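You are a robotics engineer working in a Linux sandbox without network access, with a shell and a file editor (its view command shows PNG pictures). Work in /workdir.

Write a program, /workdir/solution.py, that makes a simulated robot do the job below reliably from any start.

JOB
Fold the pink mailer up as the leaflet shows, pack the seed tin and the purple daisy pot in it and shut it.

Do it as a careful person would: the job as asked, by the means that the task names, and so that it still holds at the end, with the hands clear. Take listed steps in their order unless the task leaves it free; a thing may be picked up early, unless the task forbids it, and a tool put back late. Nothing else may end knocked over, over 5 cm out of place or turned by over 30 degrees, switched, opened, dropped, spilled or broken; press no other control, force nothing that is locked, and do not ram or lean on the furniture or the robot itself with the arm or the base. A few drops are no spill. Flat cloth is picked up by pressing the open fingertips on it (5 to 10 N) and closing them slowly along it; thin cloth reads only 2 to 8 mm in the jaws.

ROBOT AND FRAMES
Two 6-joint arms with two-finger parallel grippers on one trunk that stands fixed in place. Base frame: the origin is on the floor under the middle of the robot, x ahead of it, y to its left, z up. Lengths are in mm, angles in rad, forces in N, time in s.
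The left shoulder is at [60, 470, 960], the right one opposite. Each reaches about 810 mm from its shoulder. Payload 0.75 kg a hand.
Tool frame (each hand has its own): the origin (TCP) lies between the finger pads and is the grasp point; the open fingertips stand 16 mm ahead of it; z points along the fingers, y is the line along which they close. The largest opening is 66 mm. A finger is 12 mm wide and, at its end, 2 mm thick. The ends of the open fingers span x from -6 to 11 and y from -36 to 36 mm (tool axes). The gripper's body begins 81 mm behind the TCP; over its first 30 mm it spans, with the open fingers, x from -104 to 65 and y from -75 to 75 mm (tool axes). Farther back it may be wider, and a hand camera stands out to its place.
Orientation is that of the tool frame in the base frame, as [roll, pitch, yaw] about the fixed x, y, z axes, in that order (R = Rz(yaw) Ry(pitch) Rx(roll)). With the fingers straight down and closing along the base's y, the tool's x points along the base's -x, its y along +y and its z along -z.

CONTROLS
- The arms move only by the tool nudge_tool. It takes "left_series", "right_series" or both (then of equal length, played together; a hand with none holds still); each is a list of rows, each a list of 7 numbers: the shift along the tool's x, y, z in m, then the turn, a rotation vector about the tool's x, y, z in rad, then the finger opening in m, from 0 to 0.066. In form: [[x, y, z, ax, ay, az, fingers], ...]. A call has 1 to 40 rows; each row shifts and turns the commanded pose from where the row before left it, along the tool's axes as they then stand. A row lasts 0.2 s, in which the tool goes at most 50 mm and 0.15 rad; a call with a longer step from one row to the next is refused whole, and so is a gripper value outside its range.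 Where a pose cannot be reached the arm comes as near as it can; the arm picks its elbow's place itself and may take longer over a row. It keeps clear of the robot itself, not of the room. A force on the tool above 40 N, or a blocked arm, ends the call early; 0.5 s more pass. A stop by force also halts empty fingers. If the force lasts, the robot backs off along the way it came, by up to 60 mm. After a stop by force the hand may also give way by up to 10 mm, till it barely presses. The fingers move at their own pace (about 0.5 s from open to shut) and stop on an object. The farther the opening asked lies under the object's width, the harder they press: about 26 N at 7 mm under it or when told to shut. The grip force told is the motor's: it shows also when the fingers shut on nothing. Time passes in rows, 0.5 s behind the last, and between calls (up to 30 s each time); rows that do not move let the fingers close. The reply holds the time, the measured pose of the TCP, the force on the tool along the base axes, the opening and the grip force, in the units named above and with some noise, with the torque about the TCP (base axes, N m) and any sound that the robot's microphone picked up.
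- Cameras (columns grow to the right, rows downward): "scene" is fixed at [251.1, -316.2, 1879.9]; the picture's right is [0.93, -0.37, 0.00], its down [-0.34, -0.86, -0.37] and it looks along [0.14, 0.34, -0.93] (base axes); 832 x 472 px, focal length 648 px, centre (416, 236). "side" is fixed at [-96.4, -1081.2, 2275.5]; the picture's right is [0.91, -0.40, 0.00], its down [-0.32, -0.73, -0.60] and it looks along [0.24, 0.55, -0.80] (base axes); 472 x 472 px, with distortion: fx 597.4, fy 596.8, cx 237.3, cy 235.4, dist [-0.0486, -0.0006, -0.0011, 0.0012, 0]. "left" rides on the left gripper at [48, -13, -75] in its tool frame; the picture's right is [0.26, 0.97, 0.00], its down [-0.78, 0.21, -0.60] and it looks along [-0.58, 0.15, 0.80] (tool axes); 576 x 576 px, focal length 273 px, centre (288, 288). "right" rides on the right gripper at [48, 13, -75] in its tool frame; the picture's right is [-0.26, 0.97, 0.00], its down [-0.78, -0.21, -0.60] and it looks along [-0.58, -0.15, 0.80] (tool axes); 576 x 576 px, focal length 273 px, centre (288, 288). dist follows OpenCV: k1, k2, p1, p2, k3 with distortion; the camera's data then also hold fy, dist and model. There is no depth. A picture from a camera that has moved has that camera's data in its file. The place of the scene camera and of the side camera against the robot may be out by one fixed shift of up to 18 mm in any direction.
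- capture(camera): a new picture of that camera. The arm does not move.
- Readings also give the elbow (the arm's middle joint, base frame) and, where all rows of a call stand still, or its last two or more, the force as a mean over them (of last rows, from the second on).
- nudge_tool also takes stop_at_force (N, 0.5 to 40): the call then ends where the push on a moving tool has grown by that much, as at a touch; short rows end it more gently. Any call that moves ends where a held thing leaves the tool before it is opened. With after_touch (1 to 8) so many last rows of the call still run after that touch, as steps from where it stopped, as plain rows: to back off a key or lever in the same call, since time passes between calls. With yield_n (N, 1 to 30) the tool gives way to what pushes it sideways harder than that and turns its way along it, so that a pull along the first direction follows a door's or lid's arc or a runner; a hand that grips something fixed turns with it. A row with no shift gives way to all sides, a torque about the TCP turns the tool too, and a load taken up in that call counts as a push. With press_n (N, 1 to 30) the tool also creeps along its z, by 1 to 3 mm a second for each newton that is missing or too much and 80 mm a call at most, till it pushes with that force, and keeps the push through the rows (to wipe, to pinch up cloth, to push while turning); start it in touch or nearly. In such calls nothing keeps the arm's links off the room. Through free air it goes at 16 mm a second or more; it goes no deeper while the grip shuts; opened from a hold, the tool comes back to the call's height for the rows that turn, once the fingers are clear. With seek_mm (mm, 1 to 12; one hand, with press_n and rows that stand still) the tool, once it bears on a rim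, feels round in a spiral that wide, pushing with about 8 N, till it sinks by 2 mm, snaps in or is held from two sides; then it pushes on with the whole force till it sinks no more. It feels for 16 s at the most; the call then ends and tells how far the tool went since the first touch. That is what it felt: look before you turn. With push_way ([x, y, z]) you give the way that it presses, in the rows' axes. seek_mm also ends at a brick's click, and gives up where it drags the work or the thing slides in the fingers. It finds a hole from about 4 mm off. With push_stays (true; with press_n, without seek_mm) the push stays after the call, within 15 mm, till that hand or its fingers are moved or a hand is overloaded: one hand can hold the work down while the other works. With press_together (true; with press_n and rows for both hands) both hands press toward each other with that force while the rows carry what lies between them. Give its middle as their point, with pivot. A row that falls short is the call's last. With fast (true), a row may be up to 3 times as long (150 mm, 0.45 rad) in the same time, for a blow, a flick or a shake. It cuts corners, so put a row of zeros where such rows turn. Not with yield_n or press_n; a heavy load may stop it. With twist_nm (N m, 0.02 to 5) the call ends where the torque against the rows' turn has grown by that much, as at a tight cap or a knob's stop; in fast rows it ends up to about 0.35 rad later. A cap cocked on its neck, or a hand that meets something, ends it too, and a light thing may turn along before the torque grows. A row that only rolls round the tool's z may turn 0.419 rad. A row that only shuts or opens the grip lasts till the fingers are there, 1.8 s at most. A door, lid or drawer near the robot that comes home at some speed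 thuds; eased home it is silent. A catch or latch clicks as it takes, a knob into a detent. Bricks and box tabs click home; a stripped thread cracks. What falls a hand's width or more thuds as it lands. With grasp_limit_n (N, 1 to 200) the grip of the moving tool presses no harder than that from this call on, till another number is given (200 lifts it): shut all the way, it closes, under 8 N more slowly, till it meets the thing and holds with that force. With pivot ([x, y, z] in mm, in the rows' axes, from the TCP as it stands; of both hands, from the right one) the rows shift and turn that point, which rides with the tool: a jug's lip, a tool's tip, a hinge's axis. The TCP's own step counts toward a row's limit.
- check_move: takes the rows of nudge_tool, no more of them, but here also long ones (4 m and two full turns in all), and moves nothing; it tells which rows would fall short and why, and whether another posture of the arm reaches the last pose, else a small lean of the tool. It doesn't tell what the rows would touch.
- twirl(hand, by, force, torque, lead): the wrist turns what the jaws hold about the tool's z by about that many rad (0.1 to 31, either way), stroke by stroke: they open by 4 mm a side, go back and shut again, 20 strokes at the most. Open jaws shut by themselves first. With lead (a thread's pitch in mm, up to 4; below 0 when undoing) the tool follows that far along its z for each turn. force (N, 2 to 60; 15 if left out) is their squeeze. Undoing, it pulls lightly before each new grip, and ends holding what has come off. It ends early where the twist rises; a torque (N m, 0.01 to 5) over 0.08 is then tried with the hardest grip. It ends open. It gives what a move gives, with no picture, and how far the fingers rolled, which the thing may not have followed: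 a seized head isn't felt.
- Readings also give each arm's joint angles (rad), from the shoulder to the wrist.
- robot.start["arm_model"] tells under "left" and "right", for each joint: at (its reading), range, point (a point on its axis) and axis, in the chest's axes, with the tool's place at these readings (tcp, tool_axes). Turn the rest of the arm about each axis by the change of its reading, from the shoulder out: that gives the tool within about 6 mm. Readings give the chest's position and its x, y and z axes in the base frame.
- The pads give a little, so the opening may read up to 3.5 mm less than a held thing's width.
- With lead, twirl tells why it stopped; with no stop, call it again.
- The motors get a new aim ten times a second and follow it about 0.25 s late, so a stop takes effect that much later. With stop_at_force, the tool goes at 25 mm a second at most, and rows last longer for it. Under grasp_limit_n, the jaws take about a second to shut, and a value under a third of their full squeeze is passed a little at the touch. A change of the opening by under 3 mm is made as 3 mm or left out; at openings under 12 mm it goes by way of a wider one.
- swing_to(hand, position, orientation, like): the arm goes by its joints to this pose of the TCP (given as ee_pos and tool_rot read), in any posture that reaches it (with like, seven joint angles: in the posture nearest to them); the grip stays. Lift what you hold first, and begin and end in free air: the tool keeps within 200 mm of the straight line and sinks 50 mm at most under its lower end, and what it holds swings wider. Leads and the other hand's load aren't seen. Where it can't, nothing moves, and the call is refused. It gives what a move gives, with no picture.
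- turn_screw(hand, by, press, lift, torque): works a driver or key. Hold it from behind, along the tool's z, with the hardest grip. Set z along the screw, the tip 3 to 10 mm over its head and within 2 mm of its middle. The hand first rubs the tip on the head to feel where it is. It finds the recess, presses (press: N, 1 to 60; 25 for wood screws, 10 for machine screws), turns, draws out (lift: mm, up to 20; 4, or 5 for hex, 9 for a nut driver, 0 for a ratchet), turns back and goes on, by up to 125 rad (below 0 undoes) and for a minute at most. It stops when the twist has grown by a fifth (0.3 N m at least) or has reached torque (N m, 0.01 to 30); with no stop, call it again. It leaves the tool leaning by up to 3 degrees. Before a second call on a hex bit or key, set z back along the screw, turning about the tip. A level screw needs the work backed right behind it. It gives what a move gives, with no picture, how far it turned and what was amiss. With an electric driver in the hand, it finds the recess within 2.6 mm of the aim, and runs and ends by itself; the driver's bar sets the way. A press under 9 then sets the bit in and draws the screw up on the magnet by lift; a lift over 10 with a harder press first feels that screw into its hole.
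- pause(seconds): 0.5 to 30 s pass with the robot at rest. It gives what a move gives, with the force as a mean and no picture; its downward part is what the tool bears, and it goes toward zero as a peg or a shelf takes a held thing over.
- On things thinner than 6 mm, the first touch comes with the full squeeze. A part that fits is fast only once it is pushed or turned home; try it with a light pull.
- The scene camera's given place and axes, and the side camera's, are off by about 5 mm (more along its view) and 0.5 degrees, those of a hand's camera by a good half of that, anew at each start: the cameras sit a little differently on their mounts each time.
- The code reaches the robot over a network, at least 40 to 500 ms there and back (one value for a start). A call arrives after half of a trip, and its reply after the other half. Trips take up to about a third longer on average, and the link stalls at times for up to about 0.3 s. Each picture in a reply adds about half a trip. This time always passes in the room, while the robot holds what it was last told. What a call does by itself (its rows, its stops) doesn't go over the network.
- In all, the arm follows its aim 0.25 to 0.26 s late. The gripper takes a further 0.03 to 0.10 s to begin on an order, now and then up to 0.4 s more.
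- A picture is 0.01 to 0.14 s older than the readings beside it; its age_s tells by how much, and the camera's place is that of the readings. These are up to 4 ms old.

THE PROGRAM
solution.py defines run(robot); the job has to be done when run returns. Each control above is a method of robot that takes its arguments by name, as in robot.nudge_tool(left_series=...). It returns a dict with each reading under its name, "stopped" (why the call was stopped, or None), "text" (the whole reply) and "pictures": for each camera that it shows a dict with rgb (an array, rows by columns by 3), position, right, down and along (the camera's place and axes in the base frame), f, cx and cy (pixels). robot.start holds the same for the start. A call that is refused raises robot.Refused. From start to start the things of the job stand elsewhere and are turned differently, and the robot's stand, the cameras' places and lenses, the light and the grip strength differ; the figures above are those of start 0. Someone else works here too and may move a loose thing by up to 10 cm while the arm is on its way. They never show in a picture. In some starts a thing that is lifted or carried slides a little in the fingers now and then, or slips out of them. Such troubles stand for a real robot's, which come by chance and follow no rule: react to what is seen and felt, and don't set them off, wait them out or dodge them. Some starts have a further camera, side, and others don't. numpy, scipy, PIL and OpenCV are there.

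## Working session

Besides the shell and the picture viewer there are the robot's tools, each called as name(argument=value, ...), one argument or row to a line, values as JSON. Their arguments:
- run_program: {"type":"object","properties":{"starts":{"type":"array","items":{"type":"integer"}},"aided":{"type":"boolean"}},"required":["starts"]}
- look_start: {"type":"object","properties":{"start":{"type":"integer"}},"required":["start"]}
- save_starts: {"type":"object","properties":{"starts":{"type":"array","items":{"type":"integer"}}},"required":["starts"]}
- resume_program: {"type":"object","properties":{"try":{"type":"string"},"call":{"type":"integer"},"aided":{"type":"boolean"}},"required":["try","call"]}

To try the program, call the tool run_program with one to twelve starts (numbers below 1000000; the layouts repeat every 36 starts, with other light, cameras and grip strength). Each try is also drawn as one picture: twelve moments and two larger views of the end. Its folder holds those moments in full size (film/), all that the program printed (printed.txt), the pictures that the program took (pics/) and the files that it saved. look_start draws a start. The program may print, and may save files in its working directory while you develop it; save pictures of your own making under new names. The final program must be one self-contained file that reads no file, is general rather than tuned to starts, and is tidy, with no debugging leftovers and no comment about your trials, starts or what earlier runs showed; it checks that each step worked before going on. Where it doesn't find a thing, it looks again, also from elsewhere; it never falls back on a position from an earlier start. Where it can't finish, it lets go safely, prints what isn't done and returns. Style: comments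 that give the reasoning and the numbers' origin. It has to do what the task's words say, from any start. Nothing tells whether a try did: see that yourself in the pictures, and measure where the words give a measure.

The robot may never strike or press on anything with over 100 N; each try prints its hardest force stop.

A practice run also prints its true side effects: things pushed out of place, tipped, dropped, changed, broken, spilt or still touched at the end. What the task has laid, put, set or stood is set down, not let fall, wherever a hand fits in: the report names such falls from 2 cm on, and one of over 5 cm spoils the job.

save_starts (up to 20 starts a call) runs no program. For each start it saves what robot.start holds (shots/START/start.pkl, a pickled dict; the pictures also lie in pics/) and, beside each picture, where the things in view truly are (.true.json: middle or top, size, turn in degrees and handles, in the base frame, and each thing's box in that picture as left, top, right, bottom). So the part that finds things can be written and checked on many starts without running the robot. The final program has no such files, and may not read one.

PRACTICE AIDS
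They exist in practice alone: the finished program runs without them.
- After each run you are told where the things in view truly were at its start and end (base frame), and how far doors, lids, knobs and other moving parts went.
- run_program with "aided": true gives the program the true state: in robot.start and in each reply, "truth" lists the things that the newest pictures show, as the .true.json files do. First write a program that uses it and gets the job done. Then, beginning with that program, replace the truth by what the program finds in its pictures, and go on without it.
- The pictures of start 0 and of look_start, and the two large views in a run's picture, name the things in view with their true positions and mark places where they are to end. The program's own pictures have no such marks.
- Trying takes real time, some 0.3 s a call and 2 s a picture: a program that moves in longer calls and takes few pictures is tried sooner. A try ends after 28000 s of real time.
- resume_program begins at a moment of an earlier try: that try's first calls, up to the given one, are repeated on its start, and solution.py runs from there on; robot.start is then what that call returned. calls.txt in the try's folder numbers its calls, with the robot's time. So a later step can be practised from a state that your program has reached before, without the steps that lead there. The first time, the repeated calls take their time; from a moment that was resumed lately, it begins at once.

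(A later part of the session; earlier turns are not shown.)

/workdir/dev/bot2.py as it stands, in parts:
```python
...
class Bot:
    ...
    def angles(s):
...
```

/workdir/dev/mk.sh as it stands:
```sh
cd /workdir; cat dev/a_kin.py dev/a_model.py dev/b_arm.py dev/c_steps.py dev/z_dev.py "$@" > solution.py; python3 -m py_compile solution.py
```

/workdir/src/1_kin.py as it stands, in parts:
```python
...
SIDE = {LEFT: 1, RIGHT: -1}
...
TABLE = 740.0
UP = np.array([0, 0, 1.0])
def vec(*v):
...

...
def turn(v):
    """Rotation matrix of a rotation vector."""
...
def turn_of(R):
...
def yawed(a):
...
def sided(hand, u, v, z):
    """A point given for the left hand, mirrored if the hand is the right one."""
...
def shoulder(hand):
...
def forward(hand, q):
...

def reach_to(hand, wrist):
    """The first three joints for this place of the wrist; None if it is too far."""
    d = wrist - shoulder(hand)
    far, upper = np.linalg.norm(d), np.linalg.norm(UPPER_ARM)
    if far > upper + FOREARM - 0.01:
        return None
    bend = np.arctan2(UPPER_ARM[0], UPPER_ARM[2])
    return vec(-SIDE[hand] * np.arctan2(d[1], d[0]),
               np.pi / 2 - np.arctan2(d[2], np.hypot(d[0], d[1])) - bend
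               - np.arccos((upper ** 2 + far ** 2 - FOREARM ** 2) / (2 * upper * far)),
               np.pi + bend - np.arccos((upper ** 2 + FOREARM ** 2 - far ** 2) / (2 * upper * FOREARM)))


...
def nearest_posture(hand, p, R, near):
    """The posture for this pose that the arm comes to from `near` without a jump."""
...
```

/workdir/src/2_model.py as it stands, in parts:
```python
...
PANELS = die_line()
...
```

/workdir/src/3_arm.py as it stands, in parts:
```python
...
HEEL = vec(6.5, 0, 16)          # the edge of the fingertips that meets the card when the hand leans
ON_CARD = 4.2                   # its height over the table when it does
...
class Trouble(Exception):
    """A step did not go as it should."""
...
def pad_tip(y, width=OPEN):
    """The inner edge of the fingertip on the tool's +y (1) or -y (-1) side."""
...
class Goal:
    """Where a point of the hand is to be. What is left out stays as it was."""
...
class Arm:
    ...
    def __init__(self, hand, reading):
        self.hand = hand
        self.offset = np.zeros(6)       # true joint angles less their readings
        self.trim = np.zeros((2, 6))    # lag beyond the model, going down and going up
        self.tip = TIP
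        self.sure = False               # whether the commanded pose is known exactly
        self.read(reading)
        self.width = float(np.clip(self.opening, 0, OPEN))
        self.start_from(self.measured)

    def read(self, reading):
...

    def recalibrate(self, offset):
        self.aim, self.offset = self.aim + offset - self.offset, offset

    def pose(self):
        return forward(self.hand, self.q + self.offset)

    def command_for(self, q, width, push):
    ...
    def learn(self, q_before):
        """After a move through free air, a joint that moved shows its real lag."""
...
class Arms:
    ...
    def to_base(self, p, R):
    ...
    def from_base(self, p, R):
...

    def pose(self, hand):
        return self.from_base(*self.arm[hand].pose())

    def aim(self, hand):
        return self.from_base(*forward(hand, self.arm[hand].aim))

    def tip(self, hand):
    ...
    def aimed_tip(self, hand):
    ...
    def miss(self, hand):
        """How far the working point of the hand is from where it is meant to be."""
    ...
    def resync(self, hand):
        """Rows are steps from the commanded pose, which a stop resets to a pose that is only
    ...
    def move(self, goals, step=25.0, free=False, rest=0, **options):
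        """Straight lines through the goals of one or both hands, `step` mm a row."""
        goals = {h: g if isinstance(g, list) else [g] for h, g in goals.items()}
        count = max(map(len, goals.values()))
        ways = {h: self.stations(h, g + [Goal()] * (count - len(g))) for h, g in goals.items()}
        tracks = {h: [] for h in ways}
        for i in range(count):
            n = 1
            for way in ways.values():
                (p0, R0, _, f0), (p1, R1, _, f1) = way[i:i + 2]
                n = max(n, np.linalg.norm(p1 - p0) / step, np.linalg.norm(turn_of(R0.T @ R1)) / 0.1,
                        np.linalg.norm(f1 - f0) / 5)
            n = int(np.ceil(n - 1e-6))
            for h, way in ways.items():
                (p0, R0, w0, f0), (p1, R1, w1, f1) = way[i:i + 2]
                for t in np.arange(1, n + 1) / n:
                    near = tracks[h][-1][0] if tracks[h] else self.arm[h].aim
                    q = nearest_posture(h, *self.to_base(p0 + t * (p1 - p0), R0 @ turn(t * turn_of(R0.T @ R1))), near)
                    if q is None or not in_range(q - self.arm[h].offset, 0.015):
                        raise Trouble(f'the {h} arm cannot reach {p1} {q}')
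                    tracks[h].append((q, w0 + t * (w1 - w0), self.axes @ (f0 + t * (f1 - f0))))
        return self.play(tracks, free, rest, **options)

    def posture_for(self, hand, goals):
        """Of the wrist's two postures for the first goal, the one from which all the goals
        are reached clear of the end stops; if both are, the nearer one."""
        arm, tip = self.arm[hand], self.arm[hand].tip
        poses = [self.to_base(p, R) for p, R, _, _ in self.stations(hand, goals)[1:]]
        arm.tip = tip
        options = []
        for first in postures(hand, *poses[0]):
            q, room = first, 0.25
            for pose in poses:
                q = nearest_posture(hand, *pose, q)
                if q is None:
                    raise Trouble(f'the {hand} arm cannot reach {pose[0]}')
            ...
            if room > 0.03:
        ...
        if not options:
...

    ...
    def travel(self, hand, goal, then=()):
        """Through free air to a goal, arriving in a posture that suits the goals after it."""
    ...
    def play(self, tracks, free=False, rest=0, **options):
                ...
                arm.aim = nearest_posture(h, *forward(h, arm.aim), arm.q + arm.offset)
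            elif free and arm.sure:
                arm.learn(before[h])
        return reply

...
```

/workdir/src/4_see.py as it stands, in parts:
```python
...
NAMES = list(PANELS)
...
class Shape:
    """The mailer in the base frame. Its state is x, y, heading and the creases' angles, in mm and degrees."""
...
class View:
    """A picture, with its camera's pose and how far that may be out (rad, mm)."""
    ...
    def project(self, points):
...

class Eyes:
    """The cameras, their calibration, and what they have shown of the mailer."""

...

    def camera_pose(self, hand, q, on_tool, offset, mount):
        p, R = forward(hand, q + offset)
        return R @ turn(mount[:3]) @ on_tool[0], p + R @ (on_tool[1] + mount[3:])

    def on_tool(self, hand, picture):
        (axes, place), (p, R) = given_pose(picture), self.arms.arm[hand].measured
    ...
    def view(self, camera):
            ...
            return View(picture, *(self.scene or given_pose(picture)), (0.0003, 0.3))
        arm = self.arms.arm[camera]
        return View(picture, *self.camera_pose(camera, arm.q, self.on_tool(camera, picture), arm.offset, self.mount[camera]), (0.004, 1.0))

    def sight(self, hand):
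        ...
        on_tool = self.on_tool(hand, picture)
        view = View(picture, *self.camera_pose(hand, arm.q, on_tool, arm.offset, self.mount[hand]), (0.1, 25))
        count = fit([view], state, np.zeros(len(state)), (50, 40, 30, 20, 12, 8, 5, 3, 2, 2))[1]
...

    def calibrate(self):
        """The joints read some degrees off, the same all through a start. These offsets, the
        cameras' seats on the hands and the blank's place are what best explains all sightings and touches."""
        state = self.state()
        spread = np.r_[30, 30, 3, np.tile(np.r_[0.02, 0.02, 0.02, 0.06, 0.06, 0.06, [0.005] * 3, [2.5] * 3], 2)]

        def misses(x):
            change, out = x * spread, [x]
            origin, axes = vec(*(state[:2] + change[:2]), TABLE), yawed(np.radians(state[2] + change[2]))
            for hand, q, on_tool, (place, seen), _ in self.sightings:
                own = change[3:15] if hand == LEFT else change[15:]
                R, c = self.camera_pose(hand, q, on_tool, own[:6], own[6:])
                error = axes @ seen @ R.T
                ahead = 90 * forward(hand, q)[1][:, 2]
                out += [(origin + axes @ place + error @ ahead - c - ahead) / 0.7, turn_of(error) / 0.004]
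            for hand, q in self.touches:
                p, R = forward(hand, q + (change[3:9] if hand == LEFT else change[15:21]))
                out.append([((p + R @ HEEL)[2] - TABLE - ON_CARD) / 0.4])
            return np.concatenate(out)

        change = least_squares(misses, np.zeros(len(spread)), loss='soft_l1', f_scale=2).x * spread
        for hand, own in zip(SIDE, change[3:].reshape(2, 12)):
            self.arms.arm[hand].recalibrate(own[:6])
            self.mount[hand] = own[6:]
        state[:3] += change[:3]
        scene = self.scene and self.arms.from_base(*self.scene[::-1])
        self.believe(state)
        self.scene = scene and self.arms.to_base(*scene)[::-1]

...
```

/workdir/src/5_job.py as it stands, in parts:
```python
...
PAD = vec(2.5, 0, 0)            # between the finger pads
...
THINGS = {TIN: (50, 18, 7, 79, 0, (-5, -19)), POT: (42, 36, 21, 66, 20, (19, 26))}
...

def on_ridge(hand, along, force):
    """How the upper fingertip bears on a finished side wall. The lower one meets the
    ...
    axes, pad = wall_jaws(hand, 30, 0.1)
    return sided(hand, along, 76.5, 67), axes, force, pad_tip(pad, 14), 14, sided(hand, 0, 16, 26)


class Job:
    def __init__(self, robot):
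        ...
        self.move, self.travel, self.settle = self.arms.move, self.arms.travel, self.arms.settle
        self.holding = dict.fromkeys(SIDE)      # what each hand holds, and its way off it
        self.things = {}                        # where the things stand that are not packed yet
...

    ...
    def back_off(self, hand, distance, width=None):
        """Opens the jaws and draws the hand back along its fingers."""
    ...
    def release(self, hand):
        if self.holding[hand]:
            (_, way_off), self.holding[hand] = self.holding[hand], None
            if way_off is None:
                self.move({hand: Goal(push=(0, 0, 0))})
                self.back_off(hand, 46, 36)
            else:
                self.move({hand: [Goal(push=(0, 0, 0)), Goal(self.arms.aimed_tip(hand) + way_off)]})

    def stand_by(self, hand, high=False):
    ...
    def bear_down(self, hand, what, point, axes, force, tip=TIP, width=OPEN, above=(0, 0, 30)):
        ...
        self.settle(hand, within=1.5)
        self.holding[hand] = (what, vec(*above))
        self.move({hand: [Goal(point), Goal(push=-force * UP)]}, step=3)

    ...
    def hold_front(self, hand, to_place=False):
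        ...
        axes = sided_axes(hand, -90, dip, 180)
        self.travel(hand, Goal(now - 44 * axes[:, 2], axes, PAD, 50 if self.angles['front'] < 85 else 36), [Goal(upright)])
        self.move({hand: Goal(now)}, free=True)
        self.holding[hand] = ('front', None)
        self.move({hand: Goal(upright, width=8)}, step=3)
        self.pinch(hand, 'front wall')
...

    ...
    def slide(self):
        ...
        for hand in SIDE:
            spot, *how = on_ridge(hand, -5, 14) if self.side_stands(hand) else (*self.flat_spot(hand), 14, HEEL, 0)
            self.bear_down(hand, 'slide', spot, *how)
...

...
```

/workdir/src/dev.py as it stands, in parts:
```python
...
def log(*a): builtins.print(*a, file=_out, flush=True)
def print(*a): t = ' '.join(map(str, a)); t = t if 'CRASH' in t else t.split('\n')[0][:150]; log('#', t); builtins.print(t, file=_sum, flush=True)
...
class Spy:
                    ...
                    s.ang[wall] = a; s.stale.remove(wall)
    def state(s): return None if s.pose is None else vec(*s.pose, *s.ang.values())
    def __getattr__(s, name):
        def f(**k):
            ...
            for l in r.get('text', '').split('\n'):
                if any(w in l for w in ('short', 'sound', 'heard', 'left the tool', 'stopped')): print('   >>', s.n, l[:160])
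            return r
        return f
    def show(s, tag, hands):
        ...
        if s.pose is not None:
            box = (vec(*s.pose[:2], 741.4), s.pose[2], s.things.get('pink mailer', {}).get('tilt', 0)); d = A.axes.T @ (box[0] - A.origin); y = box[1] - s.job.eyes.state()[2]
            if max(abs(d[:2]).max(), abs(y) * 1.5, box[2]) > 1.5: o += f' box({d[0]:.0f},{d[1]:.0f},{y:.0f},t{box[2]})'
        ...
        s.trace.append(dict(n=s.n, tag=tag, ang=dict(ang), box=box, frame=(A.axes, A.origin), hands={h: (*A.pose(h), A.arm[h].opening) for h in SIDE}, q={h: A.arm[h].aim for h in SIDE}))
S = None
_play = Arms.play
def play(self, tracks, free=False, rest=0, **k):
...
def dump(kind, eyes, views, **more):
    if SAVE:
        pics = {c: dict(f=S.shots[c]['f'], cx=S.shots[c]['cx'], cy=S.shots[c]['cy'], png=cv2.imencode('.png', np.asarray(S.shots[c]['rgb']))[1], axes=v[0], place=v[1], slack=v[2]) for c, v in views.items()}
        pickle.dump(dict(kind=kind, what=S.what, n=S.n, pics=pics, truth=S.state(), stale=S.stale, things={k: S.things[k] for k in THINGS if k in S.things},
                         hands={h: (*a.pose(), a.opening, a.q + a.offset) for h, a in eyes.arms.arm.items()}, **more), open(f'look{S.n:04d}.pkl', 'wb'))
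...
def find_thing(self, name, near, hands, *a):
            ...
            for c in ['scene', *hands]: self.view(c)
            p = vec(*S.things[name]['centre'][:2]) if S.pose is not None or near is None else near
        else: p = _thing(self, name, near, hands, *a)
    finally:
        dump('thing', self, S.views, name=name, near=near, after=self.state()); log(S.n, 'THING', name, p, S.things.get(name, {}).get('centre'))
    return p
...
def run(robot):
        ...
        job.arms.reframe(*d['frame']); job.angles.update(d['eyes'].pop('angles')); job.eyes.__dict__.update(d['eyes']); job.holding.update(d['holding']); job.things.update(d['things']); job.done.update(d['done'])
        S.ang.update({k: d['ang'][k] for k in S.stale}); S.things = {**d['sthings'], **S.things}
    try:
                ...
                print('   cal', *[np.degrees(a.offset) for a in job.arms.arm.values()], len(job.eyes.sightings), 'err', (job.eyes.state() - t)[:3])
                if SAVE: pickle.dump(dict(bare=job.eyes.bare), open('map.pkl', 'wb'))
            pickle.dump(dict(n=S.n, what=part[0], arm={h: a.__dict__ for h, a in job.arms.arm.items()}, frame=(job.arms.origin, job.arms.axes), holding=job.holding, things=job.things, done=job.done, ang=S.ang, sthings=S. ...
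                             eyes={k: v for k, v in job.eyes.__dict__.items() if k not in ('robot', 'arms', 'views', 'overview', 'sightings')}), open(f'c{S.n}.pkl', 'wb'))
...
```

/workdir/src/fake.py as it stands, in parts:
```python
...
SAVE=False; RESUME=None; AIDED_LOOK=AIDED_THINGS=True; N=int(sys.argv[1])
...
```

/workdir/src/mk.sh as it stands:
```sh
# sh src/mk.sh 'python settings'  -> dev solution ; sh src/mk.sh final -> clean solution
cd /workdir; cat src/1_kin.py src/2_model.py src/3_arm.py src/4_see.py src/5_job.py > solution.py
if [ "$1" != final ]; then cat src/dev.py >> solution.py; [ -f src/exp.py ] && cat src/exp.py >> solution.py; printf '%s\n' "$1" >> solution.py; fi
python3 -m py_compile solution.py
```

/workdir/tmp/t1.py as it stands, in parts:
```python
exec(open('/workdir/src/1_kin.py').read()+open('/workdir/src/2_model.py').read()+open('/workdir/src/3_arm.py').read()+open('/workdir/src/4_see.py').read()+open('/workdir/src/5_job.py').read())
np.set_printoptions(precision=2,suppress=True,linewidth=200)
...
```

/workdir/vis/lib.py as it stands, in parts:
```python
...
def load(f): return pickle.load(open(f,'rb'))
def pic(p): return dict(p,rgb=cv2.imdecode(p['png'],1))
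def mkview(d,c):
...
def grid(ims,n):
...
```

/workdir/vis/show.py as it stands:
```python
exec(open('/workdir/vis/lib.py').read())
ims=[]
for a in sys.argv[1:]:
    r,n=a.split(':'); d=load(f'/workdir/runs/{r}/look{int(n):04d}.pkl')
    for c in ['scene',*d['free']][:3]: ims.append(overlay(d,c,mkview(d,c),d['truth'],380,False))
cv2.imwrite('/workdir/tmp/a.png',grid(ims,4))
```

```bash
cd /workdir; cp -r src tmp/src_ctx14; python3 - <<'E'
import re
def sub(f,a,b,n=1):
    s=open(f).read(); assert s.count(a)>=1,(f,a); assert n==0 or s.count(a)==n,(f,a,s.count(a)); open(f,'w').write(s.replace(a,b))
f='src/1_kin.py'
sub(f,'''def reach_to(hand, wrist):''','''def seat_of(hand, error):
    """The turn and shift of an arm whose shoulder sits off by these three lengths and two tilts."""
    Q = turn((*error[3:], 0))
    return Q, shoulder(hand) + error[:3] - Q @ shoulder(hand)


def seated(hand, q, seat):
    p, R = forward(hand, q)
    return seat[0] @ p + seat[1], seat[0] @ R


def reach_to(hand, wrist):''')
f='src/3_arm.py'
sub(f,'''        self.trim = np.zeros((2, 6)) ''','''        self.seat = seat_of(hand, np.zeros(5))
        self.trim = np.zeros((2, 6)) ''')
sub(f,'''    def recalibrate(self, offset):
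        self.aim, self.offset = self.aim + offset - self.offset, offset

    def pose(self):
        return forward(self.hand, self.q + self.offset)
''','''    def recalibrate(self, offset, seat):
        self.aim, self.offset, self.seat = self.aim + offset - self.offset, offset, seat

    def pose(self):
        return seated(self.hand, self.q + self.offset, self.seat)
''')
sub(f,'''    def pose(self, hand):
        return self.from_base(*self.arm[hand].pose())

    def aim(self, hand):
        return self.from_base(*forward(hand, self.arm[hand].aim))
''','''    def to_arm(self, hand, p, R):
        (Q, t), (p, R) = self.arm[hand].seat, self.to_base(p, R)
        return Q.T @ (p - t), Q.T @ R

    def pose(self, hand):
        return self.from_base(*self.arm[hand].pose())

    def aim(self, hand):
        return self.from_base(*seated(hand, self.arm[hand].aim, self.arm[hand].seat))
''')
sub(f,'nearest_posture(h, *self.to_base(p0 +','nearest_posture(h, *self.to_arm(h, p0 +')
sub(f,'poses = [self.to_base(p, R) for p','poses = [self.to_arm(hand, p, R) for p')
sub(f,'''            elif free and arm.sure:
                arm.learn(before[h])
''','''            elif free and np.linalg.norm(self.miss(h)) > 10:
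                # No lag is this large: the robot has changed the commanded pose, or the hand has met something.
                arm.sure = False
                self.resync(h)
                if np.linalg.norm(self.miss(h)) > 12:
                    arm.trim[:] = 0
                    raise Trouble(f'something holds up the {h} hand')
            elif free and arm.sure:
                arm.learn(before[h])
''')
f='src/4_see.py'
sub(f,'''    def camera_pose(self, hand, q, on_tool, offset, mount):
        p, R = forward(hand, q + offset)
        return R @ turn(mount[:3]) @ on_tool[0], p + R @ (on_tool[1] + mount[3:])

''','')
sub(f,'''class Eyes:''','''def camera_pose(tool, on_tool, mount):
    p, R = tool
    return R @ turn(mount[:3]) @ on_tool[0], p + R @ (on_tool[1] + mount[3:])


class Eyes:''')
sub(f,'''        arm = self.arms.arm[camera]
        return View(picture, *self.camera_pose(camera, arm.q, self.on_tool(camera, picture), arm.offset, self.mount[camera]), (0.004, 1.0))''',
'''        return View(picture, *camera_pose(self.arms.arm[camera].pose(), self.on_tool(camera, picture), self.mount[camera]), (0.004, 1.0))''')
sub(f,'''*self.camera_pose(hand, arm.q, on_tool, arm.offset, self.mount[hand])''','''*camera_pose(arm.pose(), on_tool, self.mount[hand])''')
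s=open(f).read(); a=s.index('    def calibrate(self):'); b=s.index('        state[:3] += change[:3]')
s=s[:a]+'''    def calibrate(self):
        """The joints read some degrees off, and the shoulders and the hands' cameras sit some millimetres off,
        the same all through a start. These errors and the blank's place are what best explains all sightings and touches."""
        state = self.state()
        spread = np.r_[30, 30, 3, np.tile(np.r_[[0.02] * 3, [0.06] * 3, 4, 3, 1.5, 0.005, 0.005, [0.005] * 3, [2.5] * 3], 2)]

        def parts(change):
            return {hand: (own[:6], seat_of(hand, own[6:11]), own[11:]) for hand, own in zip(SIDE, change[3:].reshape(2, -1))}

        def misses(x):
            change, errors, out = x * spread, parts(x * spread), [x]
            origin, axes = vec(*(state[:2] + change[:2]), TABLE), yawed(np.radians(state[2] + change[2]))
            for hand, q, on_tool, (place, seen), _ in self.sightings:
                offset, seat, mount = errors[hand]
                tool = seated(hand, q + offset, seat)
                R, c = camera_pose(tool, on_tool, mount)
                error, ahead = axes @ seen @ R.T, 90 * tool[1][:, 2]
                out += [(origin + axes @ place + error @ ahead - c - ahead) / 0.7, turn_of(error) / 0.004]
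            for hand, q in self.touches:
                p, R = seated(hand, q + errors[hand][0], errors[hand][1])
                out.append([((p + R @ HEEL)[2] - TABLE - ON_CARD) / 0.4])
            return np.concatenate(out)

        change = least_squares(misses, np.zeros(len(spread)), loss='soft_l1', f_scale=2).x * spread
        for hand, (offset, seat, mount) in parts(change).items():
            self.arms.arm[hand].recalibrate(offset, seat)
            self.mount[hand] = mount
'''+s[b:]; open(f,'w').write(s)
f='src/5_job.py'
sub(f,'''def on_ridge(hand, along, force):''','''def on_ridge(hand, along, force, width=14):''')
sub(f,'''pad_tip(pad, 14), 14, sided(hand, 0, 16, 26)''','''pad_tip(pad, width), width, sided(hand, 0, 26, 9)''')
sub(f,'on_ridge(hand, -5, 14) if','on_ridge(hand, -5, 14, 30) if')
sub(f,'''            (_, way_off), self.holding[hand] = self.holding[hand], None
            if way_off is None:
                self.move({hand: Goal(push=(0, 0, 0))})
                self.back_off(hand, 46, 36)
            else:
                self.move({hand: [Goal(push=(0, 0, 0)), Goal(self.arms.aimed_tip(hand) + way_off)]})
''','''            (_, width, way_off), self.holding[hand] = self.holding[hand], None
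            opening = [Goal(width=width), Goal(), Goal()] if width else []
            self.move({hand: [Goal(push=(0, 0, 0)), *opening, *[Goal(self.arms.aimed_tip(hand) + step) for step in way_off]]})
''')
sub(f,"self.holding[hand] = (what, vec(*above))","self.holding[hand] = (what, None, [6 * UP, vec(*above)])")
sub(f,"# what each hand holds, and its way off it","# what each hand holds, how it opens and its way off")
sub(f,'''        self.travel(hand, Goal(now - 44 * axes[:, 2], axes, PAD, 50 if self.angles['front'] < 85 else 36), [Goal(upright)])
        self.move({hand: Goal(now)}, free=True)
        self.holding[hand] = ('front', None)
''','''        way_off = [-42 * axes[:, 2], -42 * axes[:, 2] - vec(45 if dip > 70 else 4, 0, 0)]
        self.travel(hand, Goal(now + way_off[1], axes, PAD, 50 if self.angles['front'] < 85 else 30), [Goal(upright)])
        self.holding[hand] = ('front', 30 if dip > 70 else 36, way_off)
        self.move({hand: [Goal(now + way_off[0]), Goal(now)]}, free=True)
''')
f='src/dev.py'
sub(f,"    def state(s): return None if s.pose is None else vec(*s.pose, *s.ang.values())",
"""    gauge = (np.eye(2), np.zeros(2), 0.)
    def g(s, p): return s.gauge[0] @ vec(*p[:2]) + s.gauge[1]
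    def state(s): return None if s.pose is None else vec(*s.g(s.pose), s.pose[2] + s.gauge[2], *s.ang.values())""")
sub(f,"box = (vec(*s.pose[:2], 741.4), s.pose[2], ","box = (vec(*s.g(s.pose), 741.4), s.pose[2] + s.gauge[2], ")
sub(f,"things={k: S.things[k] for k in THINGS if k in S.things},","things={k: dict(S.things[k], centre=[*S.g(S.things[k]['centre']), S.things[k]['centre'][2]]) for k in THINGS if k in S.things}, gauge=S.gauge,")
sub(f,"p = vec(*S.things[name]['centre'][:2]) if","p = S.g(S.things[name]['centre']) if")
sub(f,"log(S.n, 'THING', name, p, S.things.get(name, {}).get('centre'))","log(S.n, 'THING', name, p, *(['err', p - S.g(S.things[name]['centre'])] if name in S.things and p is not None else []))")
sub(f,"                if SAVE: pickle.dump(dict(bare","""                if S.pose is not None: e = job.eyes.state(); Q = yawed(np.radians(e[2] - S.pose[2]))[:2, :2]; S.gauge = (Q, e[:2] - Q @ S.pose[:2], e[2] - S.pose[2])
                if SAVE: pickle.dump(dict(bare""")
sub(f,"ang=S.ang, sthings=S.things,","ang=S.ang, sthings=S.things, gauge=S.gauge,")
sub(f,"S.things = {**d['sthings'], **S.things}","S.things = {**d['sthings'], **S.things}; S.gauge = d['gauge']")
sub(f,"""                if any(w in l for w in ('short', 'sound', 'heard', 'left the tool', 'stopped')): print('   >>', s.n, l[:160])
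""","""                if any(w in l for w in ('short', 'sound', 'heard', 'left the tool', 'stopped')): print('   >>', s.n, l[:160])
                elif re.sub(r'[-\\d.]+', '', l)[:60] not in SEEN: SEEN.add(re.sub(r'[-\\d.]+', '', l)[:60]); s.n > 3 and 'tru' not in l[:12] and log('   TEXT', s.n, l[:200])
""")
sub(f,"S = None\n","S = None; SEEN = set()\n")
E
grep -n "holding\[" src/5_job.py | cut -c1-140; cat src/fake.py | head -70
```

```text
81:        if self.holding[hand]:
82:            (_, width, way_off), self.holding[hand] = self.holding[hand], None
97:        hands = [hand for hand in SIDE if free or not self.holding[hand]]
105:        return bool(self.holding[hand]) and self.holding[hand][0] == what
115:        self.holding[hand] = (what, None, [6 * UP, vec(*above)])
152:        self.holding[hand] = ('front', 30 if dip > 70 else 36, way_off)
177:        for hand in sorted(SIDE, key=lambda hand: bool(self.holding[hand])):
179:                if self.holding[hand]:
"""dry run: checks reach and paths only"""
import pickle,sys,os,json,glob
D='/workdir/tmp/dry'+os.environ.get('D',''); os.makedirs(D,exist_ok=True); os.chdir(D); exec(open('/workdir/solution.py').read())
SAVE=False; RESUME=None; AIDED_LOOK=AIDED_THINGS=True; N=int(sys.argv[1])
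class Fake:
    class Refused(Exception): pass
    def __init__(s,n):
        s.start=pickle.load(open(f'/workdir/shots/{n}/start.pkl','rb')); s.start['truth']=[t for f in glob.glob(f'/workdir/shots/{n}/pics/*.true.json') for t in json.load(open(f))['things'] if 'mailer' not in t['name']]
        s.r=dict(s.start); del s.r['truth']; s.r['text']=''; s.r['stopped']=None; s.n=0; s.rows=0
    def put(s,h,w):
        a=S.job.arms.arm[h]; q=a.aim-a.offset; p,R=forward(h,q); f=sys._getframe(); names=[]
        while f: names.append(f.f_code.co_name); f=f.f_back
        if w<1: w=2. if 'pinch' in names else 5. if 'squeeze' in names else 9. if 'fold_side' in names else w
        if w==20 and ('park' in names or 'pack' in names): w=49. if 'tin' in S.what else 40.
        s.r.update({h+'_ee_pos':p,h+'_tool_rot':Rotation.from_matrix(R).as_euler('xyz'),h+'_joint angles':np.insert(q,2,0),h+'_width':w})
    def swing_to(s,**k): return dict(s.r)
    def nudge_tool(s,**k):
        s.n+=1; s.rows+=max(len(k.get(h+'_series',[])) for h in SIDE)
        for h in SIDE:
            for r in k.get(h+'_series',[]): assert np.linalg.norm(r[:3])<=.05 and np.linalg.norm(r[3:6])<=.15 and 0<=r[6]<=.0660001,r
            if h+'_series' in k: s.put(h,r[6]*1000)
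        return dict(s.r)
    def capture(s,camera): return dict(s.r,pictures=s.start['pictures'])
    def pause(s,**k): return dict(s.r)
Eyes.view=lambda s,c:None; Eyes.sight=lambda s,h:log('sight',h)
def find_blank(s):
    c0,a=pickle.load(open('/workdir/tmp/poses.pkl','rb'))[N]; s.believe(np.r_[c0,np.degrees(a),np.zeros(len(CREASES))]); return True
Eyes.find_blank=find_blank
def finish(s): s.bare=pickle.load(open('/workdir/tmp/rooms.pkl','rb'))[N]
Eyes.finish_survey=finish; Eyes.calibrate=lambda s:None
_row=Arm.command_for
def row(s,q,*a):
    if abs(q-s.aim).max()>.3: print('JUMP',s.hand,S.n,s.aim,q)
    return _row(s,q,*a)
Arm.command_for=row; Arm.learn=lambda *a:None
V={'__name__':'v'}; exec(open('/workdir/dev/viz.py').read(),V); _play2=Arms.play
SW=[]
def play2(s,tracks,free=False,*a,**k):
    hit={}
    for h,t in tracks.items():
        Q=np.array([q for q,_,_ in t]); tr=sys._getframe(1).f_code.co_name=='travel'; Q=Q[-1:] if tr else Q; m=np.minimum(Q-JOINT_RANGE[:,0],JOINT_RANGE[:,1]-Q).min(0)
        if os.environ.get('LIM') and (abs(Q[:,4]).min()<.3 or m.min()<.12): print('LIM',S.n+1,sys._getframe(2).f_code.co_name,h,'q5 %.2f'%abs(Q[:,4]).min(),'j%d %.2f'%(m.argmin()+1,m.min()))
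    if RIGHT in tracks and not any(w in S.what for w in ('find','aside','pack')):
        for q,w,_ in tracks[RIGHT]: SW.append((S.what,free,*forward(RIGHT,q),w))
    for h in (tracks if len(sys.argv)>2 and re.search(os.environ.get('WHAT',''),S.what) else ()):
        for q,w,_ in tracks[h][::2]:
            hands={o:(*s.aim(o),s.arm[o].width) for o in SIDE}; hands[h]=(*s.from_base(*forward(h,q)),w)
            for c in V['contacts'](dict(ang=S.job.angles,hands=hands,frame=(s.axes,s.origin)),float(os.environ.get('NEAR',1))):
                n,d=c.rsplit(' ',1)
                if (free and n[0]==h[0] and 'floor' not in n) or '-r.' in n or 'platform' in n or 'table' in n or re.search(os.environ.get('ALSO','zzz'),n): hit[n]=min(hit.get(n,99),int(d))
    hit={k:v for k,v in hit.items() if v<8}
    if hit: print('PATH',S.n+1,sys._getframe(2).f_code.co_name,hit)
    return _play2(s,tracks,free,*a,**k)
Arms.play=play2
_slide=Job.slide
def slide(s):
    if not hasattr(s,'at'): s.at=f'{s.things[TIN]} {s.things[POT]} {np.linalg.norm(s.things[TIN]-s.things[POT]):.0f}'
    _slide(s)
Job.slide=slide
if os.environ.get('OFF'):
    OFF=vec(*eval(os.environ['OFF'])); _sl=Job.slide
    def slide2(s):
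        _sl(s); st=s.eyes.state(); st[:3]+=OFF; s.eyes.believe(st); s.done.add(tuple(s.place))
    Job.slide=slide2; Job.put_in_place=lambda s,k:s.place is None or tuple(s.place) in s.done or s.slide()
f=Fake(N); run(f); builtins.print(N,'dry',f.n,round(f.rows*.2+f.n*.7),[l.strip()[:170] for l in open('sum.txt') if not l.startswith('c') and not l.startswith('PATH')][:4],getattr(S.job,'at',''))
if os.environ.get('SWEEP'):
    pickle.dump(SW,open('/workdir/tmp/sweep.pkl','wb'))
```

```bash
cd /workdir; sh src/mk.sh ''; WHAT='lid|tuck' NEAR=14 ALSO='tuck|wing' timeout 550 python3 src/fake.py 3 p | tail -3 | cut -c1-300; sed -n '/pack the purple/,$p' tmp/dry/sum.txt | cut -c1-220 | head -60; sed -n 1,25p dev/viz.py | cut -c1-260
```

```text
3 dry 400 1051 ['JUMP right 15 [ 1.3  1.   0.4  2.5 -1.4  1.1] [ 1.3  0.8  0.7  2.5 -1.3  1.1]', 'ALL DONE'] [ 560. -164.] [ 644. -164.] 84
c325 pack the purple daisy pot [391  20   0]
PATH 327 bear_down {'r.tip-1-right outer': 7, 'r.tip-1-right top': 7}
PATH 332 pinch {'l.tip+1-tuck': -3, 'l.fing+1-tuck': -3, 'l.tip-1-tuck': 0, 'l.fing-1-tuck': 0}
PATH 333 bend_tuck {'l.tip+1-tuck': -1, 'l.fing+1-tuck': -6, 'l.tip-1-tuck': 6, 'l.fing-1-tuck': 6, 'l.rail-left wing': 3, 'l.cam-left wing': 7, 'l.fi
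c337 bend the tuck flap [391  20   0] tuck=68
PATH 340 bend_wing {'l.tip+1-left wing': 2, 'l.fing+1-left wing': 2, 'l.tip-1-left wing': 2, 'l.fing-1-left wing': 2}
PATH 341 bend_wing {'l.tip+1-left wing': -4, 'l.fing+1-left wing': -7, 'l.tip-1-left wing': 2, 'l.fing-1-left wing': 2}
PATH 342 back_off {'l.tip+1-left wing': 4}
c344 bend the left lid wing [391  20   0] LW=45
PATH 348 bear_down {'l.tip+1-left outer': 7, 'l.tip+1-left top': 7}
PATH 352 bend_wing {'r.tip+1-right wing': 2, 'r.fing+1-right wing': 2, 'r.tip-1-right wing': 2, 'r.fing-1-right wing': 2}
PATH 353 bend_wing {'r.tip+1-right wing': 2, 'r.fing+1-right wing': 2, 'r.tip-1-right wing': -3, 'r.fing-1-right wing': -7}
PATH 354 back_off {'r.tip-1-right wing': 3}
c356 bend the right lid wing [391  20   0] RW=45
PATH 361 hold_front {'r.tip+1-front': 6}
PATH 368 squeeze {'l.tip-1-left wing': -1, 'l.fing-1-left wing': -15, 'l.tip+1-left wing': 2, 'l.fing+1-left wing': 1, 'l.rail-left wing': 4}
PATH 369 squeeze {'l.tip+1-left wing': 6, 'l.fing+1-left wing': -8, 'l.tip-1-left wing': 6, 'l.fing-1-left wing': -15, 'l.rail-left wing': 4}
PATH 370 squeeze {'l.tip+1-left wing': 5, 'l.fing+1-left wing': 1, 'l.tip-1-left wing': 4, 'l.fing-1-left wing': -15, 'l.rail-left wing': 5}
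PATH 371 back_off {'l.tip-1-left wing': 1}
c372 fold the left lid wing [391  20   0] LW=96
PATH 373 release {'r.rail-tuck': 7}
PATH 378 hold_front {'l.tip-1-front': 6}
PATH 385 squeeze {'r.tip+1-right wing': -1, 'r.fing+1-right wing': -16, 'r.tip-1-right wing': 2, 'r.fing-1-right wing': 1, 'r.rail-right wing': 4}
PATH 386 squeeze {'r.tip+1-right wing': 6, 'r.fing+1-right wing': -15, 'r.tip-1-right wing': 6, 'r.fing-1-right wing': -8, 'r.rail-right wing': 4}
PATH 387 squeeze {'r.tip+1-right wing': 4, 'r.fing+1-right wing': -15, 'r.tip-1-right wing': 5, 'r.fing-1-right wing': 1, 'r.rail-right wing': 5}
PATH 388 back_off {'r.tip+1-right wing': 1}
c389 fold the right lid wing [391  20   0] RW=96
PATH 390 release {'l.rail-tuck': 7}
PATH 393 bear_down {'l.tip+1-left outer': 7, 'l.tip+1-left top': 7}
PATH 396 shut_lid {'r.tip+1-tuck': -4, 'r.fing+1-tuck': -10, 'r.tip-1-tuck': -3, 'r.fing-1-tuck': -15, 'r.fing-1-right wing': 6, 'r.rail-tuck': 7}
c402 shut the lid [391  20   0] lid=90 tuck=89
ALL DONE
"""viz.py trace.pkl out.png idx...   draws states and lists contacts"""
import sys, pickle
exec(open('/workdir/dev/a_kin.py').read()); rv=turn
exec(open('/workdir/dev/a_model.py').read())
from scipy.spatial import ConvexHull
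def boxpts(x,y,z): return np.array([[a,b,c] for a in x for b in y for c in z],float)
def hand_parts(h,w):
    P={}
    for s in(1,-1):
        st=[(16,-1.5,6.5,2),(0,-7,11,8.5),(-20,-17,18,18.5),(-50,-30,29,29),(-70,-30,29,29)]
        pts=np.array([[x,s*(w/2+y),z] for z,x0,x1,t in st for x in(x0,x1) for y in(0,t)],float)
        P['tip%+d'%s]=pts[:8]; P['fing%+d'%s]=pts[4:]
    P['rail']=boxpts((-22,22),(-76,76),(-95,-70)); P['body']=boxpts((-32,32),(-42,42),(-210,-95))
    P['cam']=boxpts((22,58),(-13*SIDE[h]-11,-13*SIDE[h]+11),(-95,-70)); P['d405']=boxpts((-125,-32),(-23,23),(-130,-88))
    return P
def panel_pts(step=3):
    S={}
    for n,(_,_,_,poly) in PANELS.items():
        a=np.array(poly,'f4'); g=np.mgrid[a[:,0].min():a[:,0].max():step,a[:,1].min():a[:,1].max():step].reshape(2,-1).T
        g=[p for p in g if cv2.pointPolygonTest(a,(float(p[0]),float(p[1])),False)>=0]
        for p,q in zip(a,np.roll(a,-1,0)): g+=list(np.linspace(p,q,int(np.linalg.norm(q-p)/1.5)+2))
        S[n]=np.c_[np.array(g),np.zeros(len(g))]
    return S
PP=panel_pts()
def placed(st):
```

```bash
cd /workdir; cat > vis/idx.py <<'E'
exec(open('/workdir/vis/lib.py').read())
for f in sorted(glob.glob(f'/workdir/runs/{sys.argv[1]}/look*.pkl')):
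    d=load(f)
    if d['kind']=='look': print(d['n'],d['what'].replace('the ','').replace('fold ','')[:16],''.join(h[0] for h in d['free']),','.join(map(short,d['unsure']))[:14],end=' | ')
E
python3 vis/idx.py 072_start61; python3 vis/show.py 072_start61:290 072_start61:371 072_start61:422 072_start61:556
```

```text
115 prise up a lid w lr  | 124 prise up a lid w l  | 136 prise up a lid w l LW | 141 raise back wall lr  | 147 raise back wall l  | 159 raise back wall lr back,LW | 181 bend front wall lr  | 190 bend front wall l  | 203 bend front wall lr front,back,LW | 210 back wall l  | 227 back wall lr back,lid,LW | 245 front wall lr  | 254 front wall l  | 264 front wall l front | 269 left back ear lr  | 278 left back ear l  | 297 left back ear l LBE,back | 316 left front ear l LFE,front | 321 right back ear lr  | 330 right back ear r  | 350 right back ear r RBE,back | 371 right front ear r RFE,front | 376 left side wall lr front | 385 left side wall l front | 395 left side wall l back,lid,LW | 406 left side wall r LO,LT,LI | 422 left side wall l LO,LT,LI,back | 432 lean lid back l back,lid,LW | 441 right side wall lr front | 449 right side wall r front | 460 right side wall l RO,RT,RI | 473 right side wall r RO,RT,RI,back | 480 pack seed tin lr  | 496 pack seed tin l  | 508 pack seed tin lr  | 525 pack purple dais l  | 537 pack purple dais lr  | 545 bend tuck flap l  | 556 bend tuck flap l tuck,lid | 566 bend left lid wi l LW,lid | 571 bend right lid w lr  | 577 bend right lid w r  | 587 bend right lid w r RW,lid | 593 left lid wing lr front | 596 left lid wing lr front,back,lid | 599 left lid wing lr front,back,lid | 602 left lid wing lr front,back,lid | Traceback (most recent call last):
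  File "/workdir/vis/show.py", line 4, in <module>
    r,n=a.split(':'); d=load(f'/workdir/runs/{r}/look{int(n):04d}.pkl')
                        ~~~~^^^^^^^^^^^^^^^^^^^^^^^^^^^^^^^^^^^^^^^^^^^
  File "<string>", line 5, in load
FileNotFoundError: [Errno 2] No such file or directory: '/workdir/runs/072_start61/look0290.pkl'
```

```bash
cd /workdir; python3 vis/show.py 072_start61:264 072_start61:297 072_start61:371 072_start61:406 072_start61:473 072_start61:556
```

```text
(no output)
```

View /workdir/tmp/a.png

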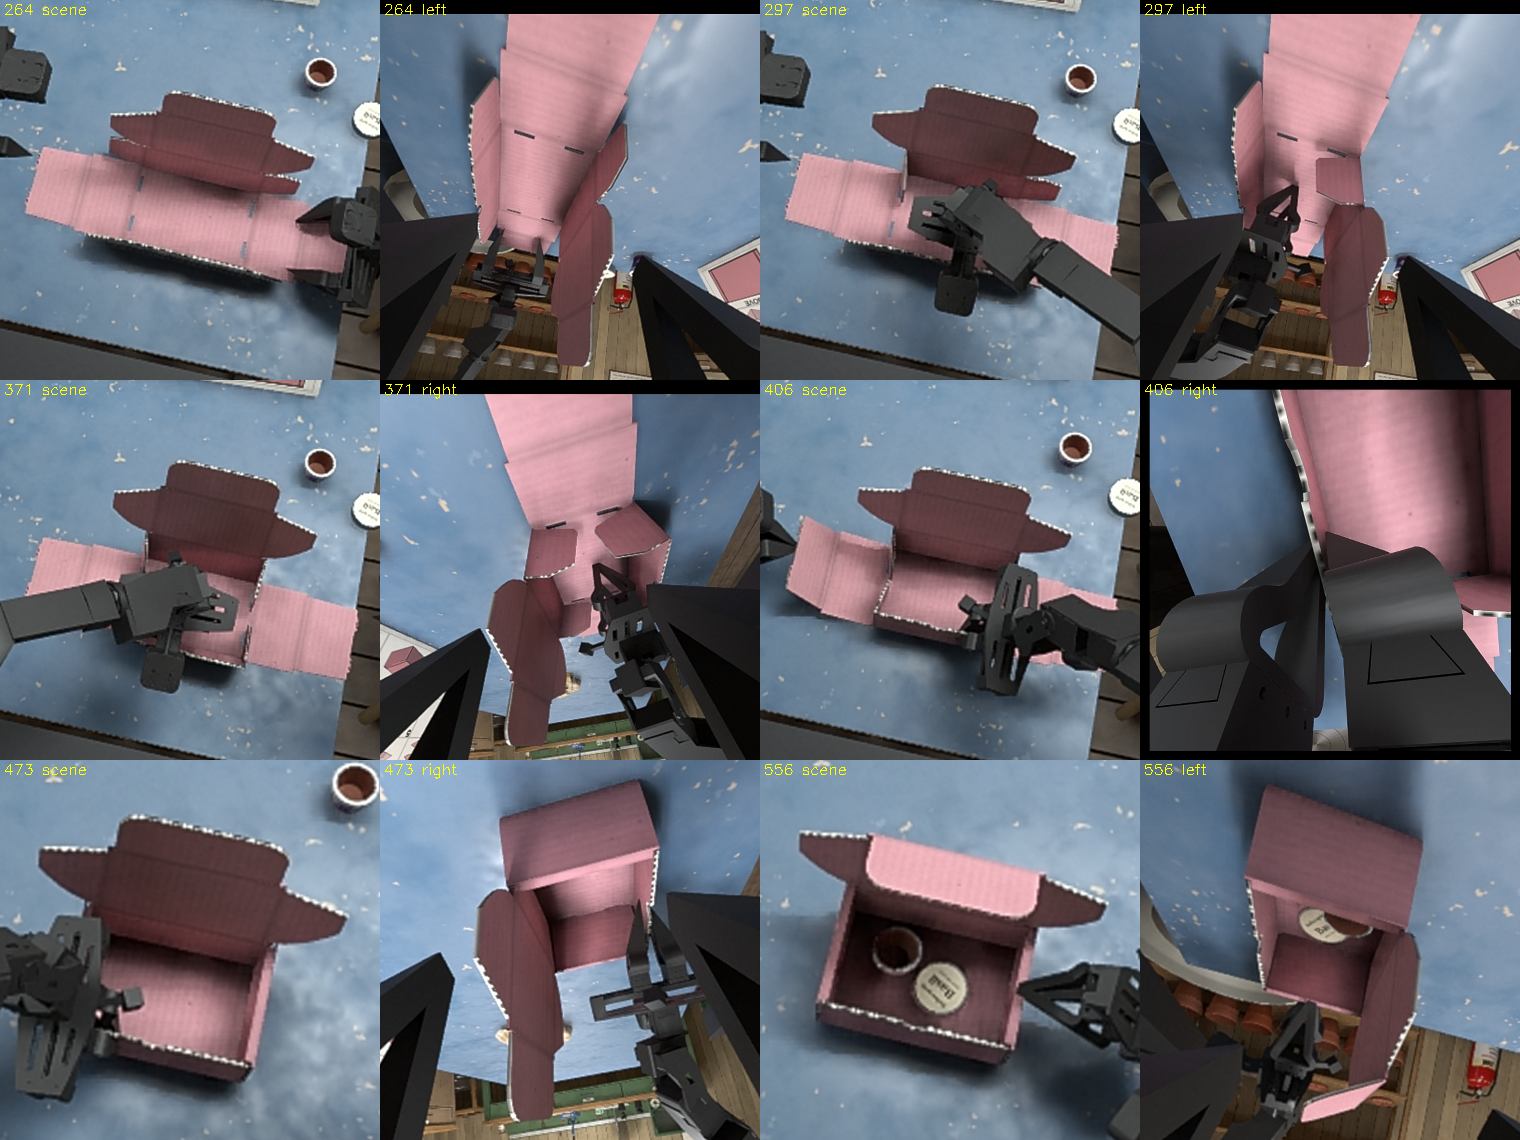

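```bash
cd /workdir; cat > vis/col.py <<'E'
exec(open('/workdir/vis/lib.py').read())
rows=[]
for run in '072_start61 072_start75 072_start88 071_start43 071_start48 071_start54 071_start57 070_start33 070_start14 070_start7 070_start18'.split():
    F=[]
    for f in sorted(glob.glob(f'/workdir/runs/{run}/look*.pkl'))[20::5]:
        d=load(f)
        if d['kind']!='look' or d['n']>560: continue
        for c in ['scene',*d['free']]:
            v=mkview(d,c); raw=cv2.GaussianBlur(pic(d['pics'][c])['rgb'].astype('f4'),(0,0),.7); sh=Shape(d['truth']); m=np.zeros(v.card.shape,np.uint8)
            for n,Q,t in zip(NAMES,sh.turns,sh.shifts): cv2.fillPoly(m,[v.project(np.c_[PANELS[n][3],np.zeros(len(PANELS[n][3]))]@Q.T+t).round().astype(np.int32)],1)
            inn=cv2.erode(m,np.ones((9,9)))>0; out=(cv2.dilate(m,np.ones((71,71)))>0)&~(cv2.dilate(m,np.ones((15,15)))>0)
            F.append(np.c_[raw[inn][::7],np.ones(inn.sum())[::7]]); F.append(np.c_[raw[out][::7],np.zeros(out.sum())[::7]])
    rows.append(np.vstack(F))
ims=[]
for k in (1,0):
  for mode in (0,1):
    X=np.vstack(rows); X=X[X[:,3]==k]; r,g,b=X[:,:3].T
    if mode==0: H=np.histogram2d((r-g)/(r+1),r,bins=(300,380),range=((-.5,1),(0,256)))[0]
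    else: H=np.histogram2d((r-g)/(r+1),(g-b)/(r+1),bins=(300,380),range=((-.5,1),(-.6,.6)))[0]
    im=cv2.applyColorMap((np.log1p(H)/np.log1p(H.max())*255).astype('u1')[::-1],cv2.COLORMAP_INFERNO)
    for s in (0,.2,.4,.6): cv2.line(im,(0,int(200-200*s)),(380,int(200-200*s)),(0,200,0),1)
    for x in ((64*380//256,190,285) if mode==0 else (127,190,253)): cv2.line(im,(x,0),(x,300),(0,200,0),1)
    ims.append(im)
cv2.imwrite('/workdir/tmp/a.png',grid(ims,2))
E
python3 vis/col.py
```

```text
(no output)
```

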